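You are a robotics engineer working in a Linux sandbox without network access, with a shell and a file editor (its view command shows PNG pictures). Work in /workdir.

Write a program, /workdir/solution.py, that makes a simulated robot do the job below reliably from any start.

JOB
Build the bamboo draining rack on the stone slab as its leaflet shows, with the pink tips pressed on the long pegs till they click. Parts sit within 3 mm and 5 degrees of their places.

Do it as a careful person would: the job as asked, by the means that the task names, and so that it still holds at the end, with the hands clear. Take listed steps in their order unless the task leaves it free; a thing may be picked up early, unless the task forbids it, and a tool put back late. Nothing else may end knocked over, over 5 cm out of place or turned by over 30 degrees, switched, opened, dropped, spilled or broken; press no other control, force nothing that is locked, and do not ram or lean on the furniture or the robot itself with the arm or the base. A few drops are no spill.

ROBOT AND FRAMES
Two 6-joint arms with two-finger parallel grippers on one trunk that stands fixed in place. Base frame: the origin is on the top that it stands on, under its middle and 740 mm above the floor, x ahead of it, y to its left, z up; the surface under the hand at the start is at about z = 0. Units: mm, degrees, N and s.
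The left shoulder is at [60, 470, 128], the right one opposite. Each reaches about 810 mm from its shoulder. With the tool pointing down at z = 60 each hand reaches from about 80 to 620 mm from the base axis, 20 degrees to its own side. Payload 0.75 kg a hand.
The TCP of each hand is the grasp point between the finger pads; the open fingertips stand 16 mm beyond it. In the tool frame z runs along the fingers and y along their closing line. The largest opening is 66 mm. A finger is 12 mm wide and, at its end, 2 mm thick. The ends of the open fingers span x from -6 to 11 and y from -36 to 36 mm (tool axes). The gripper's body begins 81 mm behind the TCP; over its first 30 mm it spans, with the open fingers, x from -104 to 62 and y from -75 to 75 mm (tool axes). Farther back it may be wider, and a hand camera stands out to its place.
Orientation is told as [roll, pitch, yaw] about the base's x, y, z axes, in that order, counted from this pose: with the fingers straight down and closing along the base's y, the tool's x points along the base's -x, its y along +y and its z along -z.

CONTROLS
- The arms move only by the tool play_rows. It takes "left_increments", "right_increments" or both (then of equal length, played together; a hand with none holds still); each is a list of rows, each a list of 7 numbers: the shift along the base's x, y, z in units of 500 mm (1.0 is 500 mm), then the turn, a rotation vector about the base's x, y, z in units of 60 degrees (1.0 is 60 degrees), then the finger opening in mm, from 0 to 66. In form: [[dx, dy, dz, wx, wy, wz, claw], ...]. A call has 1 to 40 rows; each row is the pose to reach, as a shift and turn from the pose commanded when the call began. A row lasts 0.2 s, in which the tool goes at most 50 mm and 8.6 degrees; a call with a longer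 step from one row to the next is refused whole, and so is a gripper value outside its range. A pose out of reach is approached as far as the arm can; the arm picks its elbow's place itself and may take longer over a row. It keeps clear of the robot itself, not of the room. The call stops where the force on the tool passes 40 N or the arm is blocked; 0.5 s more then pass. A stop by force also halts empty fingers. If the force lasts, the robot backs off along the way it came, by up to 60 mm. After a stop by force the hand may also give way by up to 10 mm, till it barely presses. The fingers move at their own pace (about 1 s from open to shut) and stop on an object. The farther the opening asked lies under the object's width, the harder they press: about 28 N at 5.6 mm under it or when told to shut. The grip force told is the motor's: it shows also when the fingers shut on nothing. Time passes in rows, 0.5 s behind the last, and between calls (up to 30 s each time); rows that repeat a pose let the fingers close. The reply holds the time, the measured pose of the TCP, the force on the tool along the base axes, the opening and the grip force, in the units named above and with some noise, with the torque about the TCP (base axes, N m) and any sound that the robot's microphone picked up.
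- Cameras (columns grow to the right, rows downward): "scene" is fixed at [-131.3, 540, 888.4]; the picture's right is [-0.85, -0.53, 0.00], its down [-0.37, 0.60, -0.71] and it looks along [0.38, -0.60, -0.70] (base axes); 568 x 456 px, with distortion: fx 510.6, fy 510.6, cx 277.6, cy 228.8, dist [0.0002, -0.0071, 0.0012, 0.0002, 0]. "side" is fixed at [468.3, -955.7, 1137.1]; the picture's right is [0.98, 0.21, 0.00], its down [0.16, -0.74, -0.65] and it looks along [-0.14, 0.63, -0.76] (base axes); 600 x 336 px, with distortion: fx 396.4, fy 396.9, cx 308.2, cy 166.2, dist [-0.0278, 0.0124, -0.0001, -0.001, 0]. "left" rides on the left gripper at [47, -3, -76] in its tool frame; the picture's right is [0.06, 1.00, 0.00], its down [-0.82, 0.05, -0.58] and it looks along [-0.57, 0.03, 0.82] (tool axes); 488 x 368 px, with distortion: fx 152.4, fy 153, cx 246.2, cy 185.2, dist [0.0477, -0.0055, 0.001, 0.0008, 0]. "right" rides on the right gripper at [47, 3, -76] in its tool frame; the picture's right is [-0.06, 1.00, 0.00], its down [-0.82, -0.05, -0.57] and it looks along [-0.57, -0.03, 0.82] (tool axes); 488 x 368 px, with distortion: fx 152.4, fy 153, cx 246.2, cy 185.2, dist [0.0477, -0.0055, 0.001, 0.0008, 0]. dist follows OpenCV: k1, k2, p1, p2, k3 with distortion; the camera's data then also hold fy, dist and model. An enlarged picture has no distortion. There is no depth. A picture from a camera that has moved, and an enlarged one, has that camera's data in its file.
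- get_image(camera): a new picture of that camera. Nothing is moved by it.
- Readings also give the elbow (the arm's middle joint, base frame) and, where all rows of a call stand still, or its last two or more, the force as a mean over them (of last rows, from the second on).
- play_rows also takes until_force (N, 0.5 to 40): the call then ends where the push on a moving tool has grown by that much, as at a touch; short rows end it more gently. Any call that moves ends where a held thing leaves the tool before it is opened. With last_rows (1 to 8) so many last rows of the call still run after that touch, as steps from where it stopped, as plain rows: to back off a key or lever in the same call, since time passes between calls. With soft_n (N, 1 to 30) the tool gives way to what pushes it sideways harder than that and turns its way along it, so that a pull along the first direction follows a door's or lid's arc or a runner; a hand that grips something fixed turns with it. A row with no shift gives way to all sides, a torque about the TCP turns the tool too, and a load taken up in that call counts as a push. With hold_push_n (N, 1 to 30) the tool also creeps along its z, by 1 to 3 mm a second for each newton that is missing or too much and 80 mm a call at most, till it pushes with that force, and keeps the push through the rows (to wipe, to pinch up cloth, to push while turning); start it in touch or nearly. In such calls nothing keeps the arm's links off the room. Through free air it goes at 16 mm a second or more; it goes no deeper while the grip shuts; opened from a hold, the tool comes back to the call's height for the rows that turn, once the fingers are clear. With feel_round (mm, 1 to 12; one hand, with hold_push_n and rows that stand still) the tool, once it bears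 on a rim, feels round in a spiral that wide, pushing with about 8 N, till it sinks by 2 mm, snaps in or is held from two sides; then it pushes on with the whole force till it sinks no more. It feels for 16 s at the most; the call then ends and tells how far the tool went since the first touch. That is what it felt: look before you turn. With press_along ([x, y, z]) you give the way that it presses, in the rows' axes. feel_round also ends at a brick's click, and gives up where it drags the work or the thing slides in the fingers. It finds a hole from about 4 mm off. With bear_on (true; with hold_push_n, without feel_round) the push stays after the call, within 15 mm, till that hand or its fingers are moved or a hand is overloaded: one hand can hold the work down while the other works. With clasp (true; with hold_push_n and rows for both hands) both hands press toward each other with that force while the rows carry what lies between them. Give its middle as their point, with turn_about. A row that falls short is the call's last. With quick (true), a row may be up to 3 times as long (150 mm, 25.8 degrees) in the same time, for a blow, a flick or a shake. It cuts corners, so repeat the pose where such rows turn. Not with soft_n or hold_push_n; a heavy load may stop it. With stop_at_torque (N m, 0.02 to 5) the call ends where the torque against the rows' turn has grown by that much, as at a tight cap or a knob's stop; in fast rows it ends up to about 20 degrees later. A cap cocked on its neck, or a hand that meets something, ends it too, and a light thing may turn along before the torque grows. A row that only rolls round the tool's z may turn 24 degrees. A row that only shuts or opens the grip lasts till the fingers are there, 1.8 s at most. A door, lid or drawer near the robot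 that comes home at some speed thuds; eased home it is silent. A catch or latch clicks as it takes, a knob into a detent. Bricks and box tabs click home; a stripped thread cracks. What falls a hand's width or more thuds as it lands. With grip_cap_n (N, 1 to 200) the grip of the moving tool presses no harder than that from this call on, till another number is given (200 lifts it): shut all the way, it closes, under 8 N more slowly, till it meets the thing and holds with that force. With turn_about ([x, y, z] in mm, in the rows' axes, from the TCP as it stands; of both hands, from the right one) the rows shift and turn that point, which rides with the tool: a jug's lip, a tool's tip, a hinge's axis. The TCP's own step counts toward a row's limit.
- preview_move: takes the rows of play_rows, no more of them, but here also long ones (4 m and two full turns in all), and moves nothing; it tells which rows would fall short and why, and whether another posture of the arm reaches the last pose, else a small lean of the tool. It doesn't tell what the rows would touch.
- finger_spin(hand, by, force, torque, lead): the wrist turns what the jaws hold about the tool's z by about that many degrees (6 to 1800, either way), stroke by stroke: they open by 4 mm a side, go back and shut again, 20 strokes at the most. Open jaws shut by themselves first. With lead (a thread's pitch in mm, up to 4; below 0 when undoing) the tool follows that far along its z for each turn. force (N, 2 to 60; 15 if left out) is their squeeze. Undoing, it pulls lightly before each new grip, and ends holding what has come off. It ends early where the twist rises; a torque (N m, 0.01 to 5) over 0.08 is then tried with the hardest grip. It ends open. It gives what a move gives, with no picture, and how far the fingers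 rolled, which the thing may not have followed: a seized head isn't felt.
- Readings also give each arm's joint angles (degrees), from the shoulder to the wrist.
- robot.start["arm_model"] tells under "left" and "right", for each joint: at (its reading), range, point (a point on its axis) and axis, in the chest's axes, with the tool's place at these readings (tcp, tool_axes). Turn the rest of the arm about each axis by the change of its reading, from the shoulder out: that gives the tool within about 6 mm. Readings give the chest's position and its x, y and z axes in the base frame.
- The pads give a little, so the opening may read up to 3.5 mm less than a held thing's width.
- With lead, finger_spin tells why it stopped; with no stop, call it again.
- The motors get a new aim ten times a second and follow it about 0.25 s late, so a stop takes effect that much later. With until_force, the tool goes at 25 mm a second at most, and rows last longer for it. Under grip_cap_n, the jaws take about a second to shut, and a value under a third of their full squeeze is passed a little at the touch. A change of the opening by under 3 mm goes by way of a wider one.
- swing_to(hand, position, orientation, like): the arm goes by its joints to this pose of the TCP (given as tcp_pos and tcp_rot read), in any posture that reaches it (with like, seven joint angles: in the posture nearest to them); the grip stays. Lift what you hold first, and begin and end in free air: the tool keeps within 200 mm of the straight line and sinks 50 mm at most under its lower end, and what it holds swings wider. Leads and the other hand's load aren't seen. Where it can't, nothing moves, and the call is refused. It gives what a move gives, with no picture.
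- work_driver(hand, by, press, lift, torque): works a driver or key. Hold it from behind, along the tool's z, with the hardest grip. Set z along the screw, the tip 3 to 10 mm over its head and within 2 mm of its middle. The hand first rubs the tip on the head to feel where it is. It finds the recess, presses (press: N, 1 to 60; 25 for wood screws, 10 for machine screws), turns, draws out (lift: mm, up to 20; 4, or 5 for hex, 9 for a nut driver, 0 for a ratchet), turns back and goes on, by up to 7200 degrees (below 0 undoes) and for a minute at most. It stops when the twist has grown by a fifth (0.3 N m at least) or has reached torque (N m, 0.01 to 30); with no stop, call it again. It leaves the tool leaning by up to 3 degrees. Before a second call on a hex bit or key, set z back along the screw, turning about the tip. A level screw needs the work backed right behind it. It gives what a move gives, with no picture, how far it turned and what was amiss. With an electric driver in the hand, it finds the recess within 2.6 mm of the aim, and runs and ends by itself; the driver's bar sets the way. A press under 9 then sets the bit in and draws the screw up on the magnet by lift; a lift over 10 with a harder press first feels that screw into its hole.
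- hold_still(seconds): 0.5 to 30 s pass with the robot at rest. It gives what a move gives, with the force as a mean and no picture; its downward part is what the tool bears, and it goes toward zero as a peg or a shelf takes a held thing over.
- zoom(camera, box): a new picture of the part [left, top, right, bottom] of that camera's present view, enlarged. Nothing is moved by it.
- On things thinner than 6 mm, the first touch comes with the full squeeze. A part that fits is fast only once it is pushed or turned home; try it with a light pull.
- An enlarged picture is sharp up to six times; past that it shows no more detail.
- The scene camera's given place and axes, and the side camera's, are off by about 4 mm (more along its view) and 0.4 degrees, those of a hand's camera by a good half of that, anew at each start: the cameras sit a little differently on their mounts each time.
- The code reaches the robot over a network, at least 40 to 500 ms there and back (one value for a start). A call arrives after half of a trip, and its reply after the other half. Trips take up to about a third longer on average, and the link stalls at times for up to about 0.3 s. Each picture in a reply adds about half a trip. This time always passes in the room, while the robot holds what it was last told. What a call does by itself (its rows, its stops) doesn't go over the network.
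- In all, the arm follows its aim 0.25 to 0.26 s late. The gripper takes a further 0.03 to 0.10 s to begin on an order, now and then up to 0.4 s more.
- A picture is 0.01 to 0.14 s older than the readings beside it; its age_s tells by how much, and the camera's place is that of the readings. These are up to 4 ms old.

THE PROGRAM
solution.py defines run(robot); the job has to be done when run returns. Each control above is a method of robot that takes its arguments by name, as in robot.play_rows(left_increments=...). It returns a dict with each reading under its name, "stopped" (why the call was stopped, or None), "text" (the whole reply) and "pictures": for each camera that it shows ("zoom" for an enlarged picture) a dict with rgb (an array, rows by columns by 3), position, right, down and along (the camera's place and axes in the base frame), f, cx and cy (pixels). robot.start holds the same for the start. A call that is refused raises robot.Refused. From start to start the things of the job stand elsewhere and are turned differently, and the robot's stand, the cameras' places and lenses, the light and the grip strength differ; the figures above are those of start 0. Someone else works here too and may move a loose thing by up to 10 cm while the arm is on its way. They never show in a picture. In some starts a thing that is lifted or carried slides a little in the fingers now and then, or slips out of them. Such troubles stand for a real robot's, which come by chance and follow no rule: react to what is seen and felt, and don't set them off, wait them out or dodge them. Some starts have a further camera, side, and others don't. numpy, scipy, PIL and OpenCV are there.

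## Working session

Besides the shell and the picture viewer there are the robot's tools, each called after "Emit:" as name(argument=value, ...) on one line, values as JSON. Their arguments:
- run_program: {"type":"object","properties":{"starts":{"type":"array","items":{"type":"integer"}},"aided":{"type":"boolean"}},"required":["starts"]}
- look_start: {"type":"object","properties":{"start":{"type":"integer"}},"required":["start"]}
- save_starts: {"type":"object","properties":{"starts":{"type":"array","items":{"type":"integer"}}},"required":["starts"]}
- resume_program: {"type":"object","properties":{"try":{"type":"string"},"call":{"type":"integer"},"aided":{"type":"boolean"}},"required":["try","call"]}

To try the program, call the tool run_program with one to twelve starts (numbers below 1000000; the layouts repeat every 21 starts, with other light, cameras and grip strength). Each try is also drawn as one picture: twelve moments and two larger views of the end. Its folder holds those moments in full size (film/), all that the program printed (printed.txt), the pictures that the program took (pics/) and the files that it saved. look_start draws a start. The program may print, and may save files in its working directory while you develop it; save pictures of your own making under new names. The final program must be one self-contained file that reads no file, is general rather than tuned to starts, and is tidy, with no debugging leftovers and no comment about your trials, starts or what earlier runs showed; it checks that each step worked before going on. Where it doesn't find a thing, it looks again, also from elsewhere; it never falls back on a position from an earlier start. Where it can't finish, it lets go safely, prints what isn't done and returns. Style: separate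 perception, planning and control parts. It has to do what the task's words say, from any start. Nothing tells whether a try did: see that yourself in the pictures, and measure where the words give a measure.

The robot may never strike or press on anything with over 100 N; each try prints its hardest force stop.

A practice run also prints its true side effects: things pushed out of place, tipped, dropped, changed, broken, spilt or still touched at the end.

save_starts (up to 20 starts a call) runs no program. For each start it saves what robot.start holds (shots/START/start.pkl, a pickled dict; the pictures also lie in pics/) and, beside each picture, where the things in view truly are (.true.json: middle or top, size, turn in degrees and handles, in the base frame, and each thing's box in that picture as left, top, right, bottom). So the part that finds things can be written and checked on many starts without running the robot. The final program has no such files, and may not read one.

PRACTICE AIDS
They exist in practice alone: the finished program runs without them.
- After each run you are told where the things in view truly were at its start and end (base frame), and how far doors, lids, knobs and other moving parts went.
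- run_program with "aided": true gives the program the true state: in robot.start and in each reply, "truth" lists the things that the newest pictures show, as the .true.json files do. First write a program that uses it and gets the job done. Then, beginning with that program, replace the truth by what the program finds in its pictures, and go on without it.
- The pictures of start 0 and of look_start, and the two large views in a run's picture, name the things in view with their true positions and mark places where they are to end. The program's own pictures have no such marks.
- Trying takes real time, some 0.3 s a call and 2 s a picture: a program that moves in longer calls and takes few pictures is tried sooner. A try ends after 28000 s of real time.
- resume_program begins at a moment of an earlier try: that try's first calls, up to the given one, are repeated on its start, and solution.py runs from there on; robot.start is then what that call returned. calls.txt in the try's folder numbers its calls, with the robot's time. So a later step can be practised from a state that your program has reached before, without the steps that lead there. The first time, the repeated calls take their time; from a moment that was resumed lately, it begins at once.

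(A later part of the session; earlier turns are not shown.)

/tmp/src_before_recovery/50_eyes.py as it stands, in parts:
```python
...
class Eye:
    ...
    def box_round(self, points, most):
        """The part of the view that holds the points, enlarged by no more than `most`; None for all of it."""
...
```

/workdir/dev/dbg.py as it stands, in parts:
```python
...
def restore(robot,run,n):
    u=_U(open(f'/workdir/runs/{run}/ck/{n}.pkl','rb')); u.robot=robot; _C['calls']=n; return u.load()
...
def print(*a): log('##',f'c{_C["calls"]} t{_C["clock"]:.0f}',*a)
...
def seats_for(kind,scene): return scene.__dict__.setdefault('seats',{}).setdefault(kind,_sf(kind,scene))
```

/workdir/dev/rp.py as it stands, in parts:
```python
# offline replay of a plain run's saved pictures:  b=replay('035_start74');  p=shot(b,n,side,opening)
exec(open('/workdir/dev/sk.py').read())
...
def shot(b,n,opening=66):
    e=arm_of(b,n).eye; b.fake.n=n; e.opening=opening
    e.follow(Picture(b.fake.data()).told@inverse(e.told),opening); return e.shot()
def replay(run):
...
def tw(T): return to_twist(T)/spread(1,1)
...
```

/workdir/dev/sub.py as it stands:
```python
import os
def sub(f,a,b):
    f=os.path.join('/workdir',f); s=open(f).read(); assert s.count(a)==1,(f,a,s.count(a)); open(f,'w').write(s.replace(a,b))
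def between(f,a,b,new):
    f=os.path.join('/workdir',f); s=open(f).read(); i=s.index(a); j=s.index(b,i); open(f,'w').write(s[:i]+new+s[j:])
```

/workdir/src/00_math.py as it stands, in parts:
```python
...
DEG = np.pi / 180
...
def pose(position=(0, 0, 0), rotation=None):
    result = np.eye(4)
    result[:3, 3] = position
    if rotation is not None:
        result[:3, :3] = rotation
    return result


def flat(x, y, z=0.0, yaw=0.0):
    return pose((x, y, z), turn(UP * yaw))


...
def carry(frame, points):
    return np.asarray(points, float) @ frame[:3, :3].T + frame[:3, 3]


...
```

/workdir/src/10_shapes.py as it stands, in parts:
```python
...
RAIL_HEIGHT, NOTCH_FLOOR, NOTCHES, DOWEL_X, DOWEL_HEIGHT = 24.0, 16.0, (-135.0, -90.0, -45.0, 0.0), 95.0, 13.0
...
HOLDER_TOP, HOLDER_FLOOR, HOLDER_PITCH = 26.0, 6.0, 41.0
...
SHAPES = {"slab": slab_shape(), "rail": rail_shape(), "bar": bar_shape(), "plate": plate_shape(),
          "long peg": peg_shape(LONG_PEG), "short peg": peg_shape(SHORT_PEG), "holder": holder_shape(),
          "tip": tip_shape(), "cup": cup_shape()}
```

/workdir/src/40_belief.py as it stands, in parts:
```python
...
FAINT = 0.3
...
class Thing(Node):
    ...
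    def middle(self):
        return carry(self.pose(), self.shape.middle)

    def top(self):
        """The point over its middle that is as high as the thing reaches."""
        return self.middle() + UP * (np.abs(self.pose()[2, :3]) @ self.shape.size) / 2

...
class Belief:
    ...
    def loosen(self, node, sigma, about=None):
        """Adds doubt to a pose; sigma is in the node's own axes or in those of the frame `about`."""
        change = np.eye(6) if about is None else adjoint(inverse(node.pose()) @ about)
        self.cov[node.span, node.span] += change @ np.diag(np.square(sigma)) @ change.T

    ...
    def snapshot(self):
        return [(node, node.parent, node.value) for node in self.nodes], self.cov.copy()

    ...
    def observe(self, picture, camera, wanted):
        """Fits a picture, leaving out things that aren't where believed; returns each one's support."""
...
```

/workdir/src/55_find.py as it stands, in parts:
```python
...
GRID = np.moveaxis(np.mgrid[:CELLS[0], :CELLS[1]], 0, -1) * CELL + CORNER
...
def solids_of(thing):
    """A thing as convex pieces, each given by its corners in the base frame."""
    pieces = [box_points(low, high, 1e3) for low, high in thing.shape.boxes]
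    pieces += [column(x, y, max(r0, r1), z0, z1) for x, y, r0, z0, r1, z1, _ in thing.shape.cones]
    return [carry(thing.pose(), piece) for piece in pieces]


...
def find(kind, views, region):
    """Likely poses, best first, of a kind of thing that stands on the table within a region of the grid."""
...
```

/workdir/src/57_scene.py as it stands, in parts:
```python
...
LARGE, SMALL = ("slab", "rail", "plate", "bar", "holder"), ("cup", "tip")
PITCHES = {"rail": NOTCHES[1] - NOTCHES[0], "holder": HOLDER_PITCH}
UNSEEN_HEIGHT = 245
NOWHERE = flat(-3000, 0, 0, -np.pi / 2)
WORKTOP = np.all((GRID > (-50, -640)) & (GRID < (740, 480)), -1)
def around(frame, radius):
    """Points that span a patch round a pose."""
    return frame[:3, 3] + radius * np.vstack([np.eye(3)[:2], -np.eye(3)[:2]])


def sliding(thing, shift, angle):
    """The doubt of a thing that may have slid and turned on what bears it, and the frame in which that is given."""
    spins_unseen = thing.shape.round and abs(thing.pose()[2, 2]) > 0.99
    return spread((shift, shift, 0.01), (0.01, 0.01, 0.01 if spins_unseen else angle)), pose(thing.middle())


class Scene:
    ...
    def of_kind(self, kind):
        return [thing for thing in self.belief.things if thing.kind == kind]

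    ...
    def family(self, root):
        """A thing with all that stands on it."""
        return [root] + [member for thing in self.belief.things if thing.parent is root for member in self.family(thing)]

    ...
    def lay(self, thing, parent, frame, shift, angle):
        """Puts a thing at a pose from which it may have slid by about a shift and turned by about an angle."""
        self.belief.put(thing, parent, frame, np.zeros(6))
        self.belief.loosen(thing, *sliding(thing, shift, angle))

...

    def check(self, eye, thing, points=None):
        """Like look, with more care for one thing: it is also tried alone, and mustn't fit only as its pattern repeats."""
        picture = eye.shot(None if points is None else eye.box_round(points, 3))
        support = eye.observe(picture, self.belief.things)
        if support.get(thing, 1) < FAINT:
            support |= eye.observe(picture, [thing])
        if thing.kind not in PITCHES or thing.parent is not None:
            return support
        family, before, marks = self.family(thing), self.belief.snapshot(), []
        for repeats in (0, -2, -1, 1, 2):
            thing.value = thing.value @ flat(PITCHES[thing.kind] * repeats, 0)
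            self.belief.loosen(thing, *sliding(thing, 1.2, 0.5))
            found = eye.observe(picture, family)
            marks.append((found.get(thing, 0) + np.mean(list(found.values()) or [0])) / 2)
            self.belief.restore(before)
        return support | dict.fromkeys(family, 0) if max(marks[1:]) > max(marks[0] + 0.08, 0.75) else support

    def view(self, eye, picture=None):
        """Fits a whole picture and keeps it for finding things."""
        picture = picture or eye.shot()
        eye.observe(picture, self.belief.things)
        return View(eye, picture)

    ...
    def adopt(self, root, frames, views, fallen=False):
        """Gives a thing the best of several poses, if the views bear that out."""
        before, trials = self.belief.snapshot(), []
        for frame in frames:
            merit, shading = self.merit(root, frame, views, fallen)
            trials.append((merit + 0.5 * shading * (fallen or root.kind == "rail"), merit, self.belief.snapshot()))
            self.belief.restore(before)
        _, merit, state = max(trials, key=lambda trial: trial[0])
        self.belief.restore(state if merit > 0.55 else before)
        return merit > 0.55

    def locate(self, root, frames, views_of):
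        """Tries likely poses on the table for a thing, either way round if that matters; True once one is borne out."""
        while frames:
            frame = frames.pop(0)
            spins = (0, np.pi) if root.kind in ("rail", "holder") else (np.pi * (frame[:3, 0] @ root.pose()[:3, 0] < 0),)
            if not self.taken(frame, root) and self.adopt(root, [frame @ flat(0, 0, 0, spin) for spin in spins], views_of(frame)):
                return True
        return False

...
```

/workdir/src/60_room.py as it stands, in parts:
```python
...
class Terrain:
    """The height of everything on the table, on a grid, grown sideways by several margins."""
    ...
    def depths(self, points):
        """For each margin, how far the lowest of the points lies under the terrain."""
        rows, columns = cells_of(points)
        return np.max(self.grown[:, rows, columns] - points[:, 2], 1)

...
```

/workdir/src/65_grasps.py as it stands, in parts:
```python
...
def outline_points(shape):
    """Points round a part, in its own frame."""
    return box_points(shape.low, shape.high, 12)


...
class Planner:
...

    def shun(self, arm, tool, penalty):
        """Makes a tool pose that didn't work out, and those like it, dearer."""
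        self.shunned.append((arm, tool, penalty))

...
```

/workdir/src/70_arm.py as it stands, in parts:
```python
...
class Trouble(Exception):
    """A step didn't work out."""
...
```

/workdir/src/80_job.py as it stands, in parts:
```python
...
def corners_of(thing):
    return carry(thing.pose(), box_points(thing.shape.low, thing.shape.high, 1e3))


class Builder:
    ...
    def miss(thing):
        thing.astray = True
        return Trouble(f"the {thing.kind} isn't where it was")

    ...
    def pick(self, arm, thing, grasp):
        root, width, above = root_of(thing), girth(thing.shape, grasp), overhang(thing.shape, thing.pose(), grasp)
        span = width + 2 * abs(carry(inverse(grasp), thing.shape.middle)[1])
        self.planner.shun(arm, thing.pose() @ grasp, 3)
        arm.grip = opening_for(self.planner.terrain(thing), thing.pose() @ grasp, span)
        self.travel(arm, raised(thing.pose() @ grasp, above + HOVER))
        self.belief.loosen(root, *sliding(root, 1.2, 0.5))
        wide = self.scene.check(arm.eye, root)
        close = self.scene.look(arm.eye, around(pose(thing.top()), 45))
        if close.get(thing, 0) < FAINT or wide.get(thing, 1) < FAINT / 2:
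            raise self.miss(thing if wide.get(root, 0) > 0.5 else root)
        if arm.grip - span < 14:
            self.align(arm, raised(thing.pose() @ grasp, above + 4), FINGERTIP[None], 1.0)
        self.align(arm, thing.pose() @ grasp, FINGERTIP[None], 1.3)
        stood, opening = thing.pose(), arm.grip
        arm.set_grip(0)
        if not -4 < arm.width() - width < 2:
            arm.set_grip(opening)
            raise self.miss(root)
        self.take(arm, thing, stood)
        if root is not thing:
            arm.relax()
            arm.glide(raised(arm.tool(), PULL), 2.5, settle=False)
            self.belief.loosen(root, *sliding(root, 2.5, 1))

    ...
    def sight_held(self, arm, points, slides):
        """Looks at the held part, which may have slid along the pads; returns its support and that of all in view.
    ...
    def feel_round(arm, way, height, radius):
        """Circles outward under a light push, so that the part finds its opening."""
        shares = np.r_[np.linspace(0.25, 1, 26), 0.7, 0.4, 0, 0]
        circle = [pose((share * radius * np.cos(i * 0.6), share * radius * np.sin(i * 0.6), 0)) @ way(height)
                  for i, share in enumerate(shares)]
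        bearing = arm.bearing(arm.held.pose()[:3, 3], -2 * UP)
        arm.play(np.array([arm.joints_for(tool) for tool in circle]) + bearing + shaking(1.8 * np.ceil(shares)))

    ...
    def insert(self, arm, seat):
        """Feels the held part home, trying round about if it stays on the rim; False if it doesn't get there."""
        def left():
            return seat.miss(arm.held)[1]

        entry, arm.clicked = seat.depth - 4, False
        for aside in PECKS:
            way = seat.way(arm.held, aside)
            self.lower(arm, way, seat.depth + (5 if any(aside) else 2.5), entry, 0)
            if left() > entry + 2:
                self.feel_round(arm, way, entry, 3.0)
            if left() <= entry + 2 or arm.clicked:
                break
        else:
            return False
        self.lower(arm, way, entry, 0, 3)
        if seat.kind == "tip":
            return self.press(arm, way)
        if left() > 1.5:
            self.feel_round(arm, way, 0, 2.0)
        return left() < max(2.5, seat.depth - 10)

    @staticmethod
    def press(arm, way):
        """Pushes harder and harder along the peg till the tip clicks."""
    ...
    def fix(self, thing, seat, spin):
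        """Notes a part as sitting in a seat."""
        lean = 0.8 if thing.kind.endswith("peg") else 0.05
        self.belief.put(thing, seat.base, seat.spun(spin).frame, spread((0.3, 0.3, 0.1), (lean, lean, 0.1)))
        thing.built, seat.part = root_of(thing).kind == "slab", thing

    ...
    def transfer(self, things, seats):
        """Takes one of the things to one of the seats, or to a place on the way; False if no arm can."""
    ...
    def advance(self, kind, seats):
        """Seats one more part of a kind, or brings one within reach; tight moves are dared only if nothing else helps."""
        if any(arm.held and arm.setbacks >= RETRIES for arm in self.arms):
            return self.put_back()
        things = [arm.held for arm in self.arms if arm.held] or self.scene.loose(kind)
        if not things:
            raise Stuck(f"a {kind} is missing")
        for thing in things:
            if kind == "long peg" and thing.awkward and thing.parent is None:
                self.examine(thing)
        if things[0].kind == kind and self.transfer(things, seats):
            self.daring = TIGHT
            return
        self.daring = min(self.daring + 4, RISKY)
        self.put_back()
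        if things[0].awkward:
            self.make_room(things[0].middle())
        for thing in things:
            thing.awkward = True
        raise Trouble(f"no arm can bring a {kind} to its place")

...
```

View /tmp/m.png

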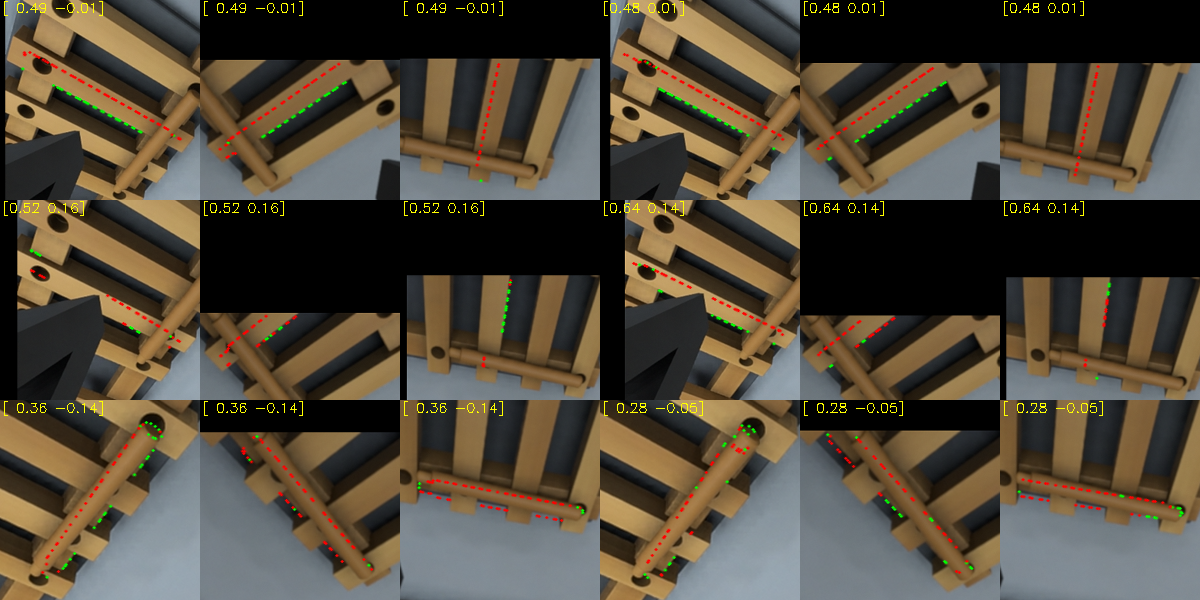

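```bash
cd /workdir; cat > /tmp/e8.py <<'EOF'
exec(open('/workdir/dev/sub.py').read())
s=open('src/57_scene.py').read()
a=s.index('    def check(self'); z=s.index('    def view(self')
s=s[:a]+'''    def check(self, eye, thing, points=None):
        """Like look, with more care for one thing: it is also tried alone, and wherever its pattern repeats."""
        picture = eye.shot(None if points is None else eye.box_round(points, 3))
        support = eye.observe(picture, self.belief.things)
        if support.get(thing, 1) < FAINT:
            support |= eye.observe(picture, [thing])
        before, trials = self.belief.snapshot(), []
        for repeat in REPEATS.get(thing.kind, []) * (thing.parent is None):
            thing.value = thing.value @ repeat
            self.belief.loosen(thing, *sliding(thing, 1.5, 0.5))
            found = eye.observe(picture, self.family(thing))
            trials.append(((found.get(thing, 0) + np.mean(list(found.values()) or [0])) / 2, found, self.belief.snapshot()))
            self.belief.restore(before)
        mark, found, state = max(trials, key=lambda trial: trial[0], default=(0, {}, before))
        if mark > 0.75 and mark > trials[0][0] + 0.08:
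            self.belief.restore(state)
            support |= found
        return support

'''+s[z:]
a=s.index('        before, trials = self.belief.snapshot(), []\n        for frame in frames:'); z=s.index('    def locate(self')
s=s[:a]+'''        def trial(frame):
            merit, shading = self.merit(root, frame, views, fallen)
            trials.append((merit + 0.5 * shading * (fallen or root.kind == "rail"), merit, root.pose(), self.belief.snapshot()))
            self.belief.restore(before)

        def best():
            return max(trials, key=lambda result: result[0])

        before, trials = self.belief.snapshot(), []
        for start in frames:
            trial(start)
        if root.kind in REPEATS and best()[1] > 0.4:
            trial(best()[2] @ flat(0, 0, 0, np.pi))
        _, mark, _, state = best()
        self.belief.restore(state if mark > 0.55 else before)
        return mark > 0.55

'''+s[z:]
open('src/57_scene.py','w').write(s)
sub('src/57_scene.py','''PITCHES = {"rail": NOTCHES[1] - NOTCHES[0], "holder": HOLDER_PITCH}
''','''REPEATS = {"rail": [flat(count * NOTCHES[2], 0, 0, spin) for spin in (0, np.pi) for count in (0, -2, -1, 1, 2)],
           "holder": [flat(count * HOLDER_PITCH, 0) for count in (0, -2, -1, 1, 2)]}
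''')
sub('src/57_scene.py','''if root.kind in ("rail", "holder") else''','''if root.kind in REPEATS else''')
sub('src/80_job.py','''        wide = self.scene.check(arm.eye, root)
''','''        expected, wide = corners_of(root), self.scene.check(arm.eye, root)
        if np.abs(corners_of(root) - expected).max() > 25:
            raise Trouble(f"the {root.kind} lies otherwise than expected")
''')
sub('src/80_job.py','''            self.feel_round(arm, way, 0, 2.0)
        return left() < max(2.5, seat.depth - 10)
''','''            self.feel_round(arm, way, 0, 2.0)
        if arm.held.shape.round:
            self.sight_held(arm, around(pose(arm.held.top()), 25), (0.5, 4, 12))
        return left() < max(2.5, seat.depth - 10) and seat.miss(arm.held)[0] < 6
''')
sub('src/80_job.py','''if things[0].kind == kind and self.transfer(things, seats):''','''if things[0].kind == kind and self.transfer(things, self.planner.uncovered(seats) or seats):''')
sub('src/65_grasps.py','''    def shun(self, arm, tool, penalty):''','''    def uncovered(self, seats):
        """The seats over which no fallen part lies."""
        fallen = [thing for thing in self.scene.belief.things if thing.awkward and thing.parent is None]
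        terrain = Terrain([solid for thing in fallen for solid in solids_of(thing)], 0)
        return [seat for seat in seats if terrain.depths(carry(seat.pose(), outline_points(SHAPES[seat.kind])))[0] <= 0]

    def shun(self, arm, tool, penalty):''')
EOF
python3 /tmp/e8.py; sed -n '/^def height_map/,/^$/p' src/55_find.py; cat > /tmp/r94.py <<'EOF'
exec(open('/workdir/dev/rp.py').read())
def chk(b,e,n,op,thing):
    p=shot(b,n,op); e.shot=lambda box=None:p; r=b.scene.check(e,thing); del e.shot; return r
b=replay('039_start94'); e=b.arms[0].eye; r=b.scene.of_kind('rail')[0]
print(chk(b,e,96,42,r).get(r),tw(r.pose()).round())
spot=r.middle(); views=[b.scene.view(e,shot(b,102))]
b.scene.locate(r,find('rail',views,WORKTOP&(np.linalg.norm(GRID-spot[:2],axis=-1)<200)),lambda f:views); print('locate',tw(r.pose()).round())
o=b.scene.of_kind('rail')[1]; print(chk(b,e,108,42,o).get(o),tw(o.pose()).round())
b.fix(o,seats_for('rail',b.scene)[1],0)
b.scene.lay(r,None,flat(498,-107,0,91*DEG),1.2,.5); print(chk(b,e,145,42,r).get(r),tw(r.pose()).round())
print(len(b.planner.uncovered(seats_for('bar',b.scene))))
b=replay('035_start74'); e=b.arms[0].eye
for r in b.scene.of_kind('rail'):
    was=tw(r.pose()).round(); b.belief.loosen(r,*sliding(r,1.2,.5)); print(chk(b,e,97,42,r).get(r),was,tw(r.pose()).round())
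EOF
python3 /tmp/r94.py
```

```text
def height_map(solids):
    heights = np.zeros(CELLS, np.float32)
    for corners in sorted(solids, key=lambda corners: corners[:, 2].max()):
        outline = np.rint(16 * (corners[:, 1::-1] - CORNER[::-1]) / CELL).astype(np.int32)
        cv2.fillConvexPoly(heights, cv2.convexHull(outline), float(corners[:, 2].max()), cv2.LINE_8, 4)
    return heights

0.9456210869311795 [ 470. -252.   -0.    0.   -0.   88.]
locate [ 496. -109.   -0.    0.   -0.  -89.]
0.9818129491305121 [ 411. -173.   -0.    0.   -0.  -88.]
0.9266892880269735 [ 497. -108.    0.   -0.    0.  -89.]
4
0.9716940907694991 [ 481. -134.    0.    0.   -0.  -90.] [ 486. -226.   -0.    0.    0.  -90.]
0.5313435153656925 [ 440. -112.    0.    0.   -0.  -91.] [ 440. -112.   -0.    0.   -0.  -91.]
```

```bash
cd /workdir; wc -l src/*; cat src/57_scene.py
```

```text
    85 src/00_math.py
   240 src/10_shapes.py
   169 src/20_edges.py
    72 src/30_chain.py
   259 src/40_belief.py
   159 src/50_eyes.py
   264 src/55_find.py
   118 src/56_search.py
   181 src/57_scene.py
    52 src/58_seats.py
    91 src/60_room.py
   298 src/65_grasps.py
   175 src/70_arm.py
   511 src/80_job.py
  2674 total

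# ======================================================================== perception: the scene

COUNTS = {"slab": 1, "rail": 2, "plate": 1, "bar": 4, "holder": 1, "cup": 1, "tip": 4}
LARGE, SMALL = ("slab", "rail", "plate", "bar", "holder"), ("cup", "tip")
REPEATS = {"rail": [flat(count * NOTCHES[2], 0, 0, spin) for spin in (0, np.pi) for count in (0, -2, -1, 1, 2)],
           "holder": [flat(count * HOLDER_PITCH, 0) for count in (0, -2, -1, 1, 2)]}
UNSEEN_HEIGHT = 245
NOWHERE = flat(-3000, 0, 0, -np.pi / 2)
WORKTOP = np.all((GRID > (-50, -640)) & (GRID < (740, 480)), -1)


def around(frame, radius):
    """Points that span a patch round a pose."""
    return frame[:3, 3] + radius * np.vstack([np.eye(3)[:2], -np.eye(3)[:2]])


def sliding(thing, shift, angle):
    """The doubt of a thing that may have slid and turned on what bears it, and the frame in which that is given."""
    spins_unseen = thing.shape.round and abs(thing.pose()[2, 2]) > 0.99
    return spread((shift, shift, 0.01), (0.01, 0.01, 0.01 if spins_unseen else angle)), pose(thing.middle())


class Scene:
    """What is known of the table, and the ways to learn more."""

    def __init__(self, belief, shoulders):
        self.belief, self.beyond_robot = belief, np.linalg.norm(GRID, axis=-1) > 75
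        for shoulder in shoulders:
            self.beyond_robot &= np.linalg.norm(GRID - shoulder[:2], axis=-1) > 160
        self.strangers = np.full(CELLS, UNSEEN_HEIGHT, np.float32)

    def clutter(self):
        """The heights of what is neither a known thing nor the robot."""
        return self.strangers * self.beyond_robot

    def of_kind(self, kind):
        return [thing for thing in self.belief.things if thing.kind == kind]

    def loose(self, kind):
        return [thing for thing in self.of_kind(kind) if not thing.built]

    def family(self, root):
        """A thing with all that stands on it."""
        return [root] + [member for thing in self.belief.things if thing.parent is root for member in self.family(thing)]

    def missing(self, kinds):
        return [kind for kind in kinds if len(self.of_kind(kind)) < COUNTS[kind]]

    def lay(self, thing, parent, frame, shift, angle):
        """Puts a thing at a pose from which it may have slid by about a shift and turned by about an angle."""
        self.belief.put(thing, parent, frame, np.zeros(6))
        self.belief.loosen(thing, *sliding(thing, shift, angle))

    def look(self, eye, points=None):
        """Fits one picture, enlarged round the points if any are given; returns the support of the things in it."""
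        picture = eye.shot(None if points is None else eye.box_round(points, 3))
        return eye.observe(picture, self.belief.things)

    def check(self, eye, thing, points=None):
        """Like look, with more care for one thing: it is also tried alone, and wherever its pattern repeats."""
        picture = eye.shot(None if points is None else eye.box_round(points, 3))
        support = eye.observe(picture, self.belief.things)
        if support.get(thing, 1) < FAINT:
            support |= eye.observe(picture, [thing])
        before, trials = self.belief.snapshot(), []
        for repeat in REPEATS.get(thing.kind, []) * (thing.parent is None):
            thing.value = thing.value @ repeat
            self.belief.loosen(thing, *sliding(thing, 1.5, 0.5))
            found = eye.observe(picture, self.family(thing))
            trials.append(((found.get(thing, 0) + np.mean(list(found.values()) or [0])) / 2, found, self.belief.snapshot()))
            self.belief.restore(before)
        mark, found, state = max(trials, key=lambda trial: trial[0], default=(0, {}, before))
        if mark > 0.75 and mark > trials[0][0] + 0.08:
            self.belief.restore(state)
            support |= found
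        return support

    def view(self, eye, picture=None):
        """Fits a whole picture and keeps it for finding things."""
        picture = picture or eye.shot()
        eye.observe(picture, self.belief.things)
        return View(eye, picture)

    def close_view(self, view, spot, radius):
        """An enlarged view of the space round a spot, taken from where the given view was."""
        eye = view.eye
        return View(eye, eye.shot(eye.box_round(spot + box_points(-np.ones(3), np.ones(3), 2) * radius, 5)), view.table)

    def create(self, kind):
        """A new thing, not yet placed; a holder comes with its pegs."""
        thing = self.belief.add(Thing(kind, NOWHERE), np.zeros(6))
        if kind == "holder":
            for peg, hole in zip(["long peg"] * 4 + ["short peg"] * 4, HOLDER_HOLES):
                self.belief.add(Thing(peg, hole, thing), spread((0.7, 0.7, 0.1), (0.8, 0.8, 0.01)))
        return thing

    def taken(self, frame, root):
        """Whether another thing stands where this one is proposed."""
        for other in self.belief.things:
            if other.parent is None and other is not root:
                inside = carry(inverse(other.pose()), frame[:3, 3])[:2]
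                if np.all(np.abs(inside) < other.shape.high[:2] + 4) and (other.kind != "slab" or root.kind == "holder"):
                    return True
        return False

    def suppose(self, thing, frame):
        """Puts a part that fell at a pose that was found by its rough outline."""
        rest, angle = rested(thing.shape, frame), 14 if thing.kind == "tip" else 3
        if rest is not None:
            return self.lay(thing, None, rest, 3, angle)
        sigma = spread(2, (angle, angle, 0.01) if thing.shape.round else (6, 2, 2))
        return self.belief.put(thing, None, frame, sigma, frame @ pose(thing.shape.middle))

    def merit(self, root, frame, views, fallen):
        """Puts a thing at a pose and fits it to the views that show it best; returns how well they bear it out."""
        if fallen:
            self.suppose(root, frame)
        else:
            self.lay(root, None, frame, 60, 15)
        family, marks = self.family(root), []

        def showing(view):
            shown = view.pixels(carry(frame, box_points(root.shape.low, root.shape.high, 25)))[1]
            return shown.mean() ** 4 * view.picture.focal[0] / np.linalg.norm(view.camera()[:3, 3] - frame[:3, 3])

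        for rank, view in enumerate(sorted(views, key=showing, reverse=True)[:3]):
            with view.eye.back_at(view.stance):
                if rank == 0 and not fallen:
                    self.belief.tie(root, view.eye.node, 6, 3)
                support = view.eye.observe(view.picture, family)
            matches = {thing: view.agreement(self.belief.things, thing) for thing in support}
            if matches.get(root):
                values = [support[thing] * min(1, match[0] / 0.8) for thing, match in matches.items() if match]
                marks.append(((support[root] * min(1, matches[root][0] / 0.8) + np.mean(values)) / 2, matches[root][1]))
        return np.mean(marks, 0) if marks else np.zeros(2)

    def adopt(self, root, frames, views, fallen=False):
        """Gives a thing the best of several poses, if the views bear that out."""
        def trial(frame):
            merit, shading = self.merit(root, frame, views, fallen)
            trials.append((merit + 0.5 * shading * (fallen or root.kind == "rail"), merit, root.pose(), self.belief.snapshot()))
            self.belief.restore(before)

        def best():
            return max(trials, key=lambda result: result[0])

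        before, trials = self.belief.snapshot(), []
        for start in frames:
            trial(start)
        if root.kind in REPEATS and best()[1] > 0.4:
            trial(best()[2] @ flat(0, 0, 0, np.pi))
        _, mark, _, state = best()
        self.belief.restore(state if mark > 0.55 else before)
        return mark > 0.55

    def locate(self, root, frames, views_of):
        """Tries likely poses on the table for a thing, either way round if that matters; True once one is borne out."""
        while frames:
            frame = frames.pop(0)
            spins = (0, np.pi) if root.kind in REPEATS else (np.pi * (frame[:3, 0] @ root.pose()[:3, 0] < 0),)
            if not self.taken(frame, root) and self.adopt(root, [frame @ flat(0, 0, 0, spin) for spin in spins], views_of(frame)):
                return True
        return False

    def discover(self, kinds, views, views_of=None):
        """Adds the things of these kinds that the views show and that aren't known yet."""
        for kind in self.missing(kinds):
            frames = find(kind, views, WORKTOP)
            while frames and self.missing([kind]):
                thing = self.create(kind)
                if not self.locate(thing, frames, views_of or (lambda frame: views)):
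                    for member in self.family(thing):
                        self.belief.remove(member)

    def review(self, views):
        """With the cameras now calibrated by first guesses, finds the large things anew in all views together."""
        for thing in list(self.belief.things):
            self.belief.remove(thing)
        self.belief.cov *= 2
        self.discover(LARGE, views)
```

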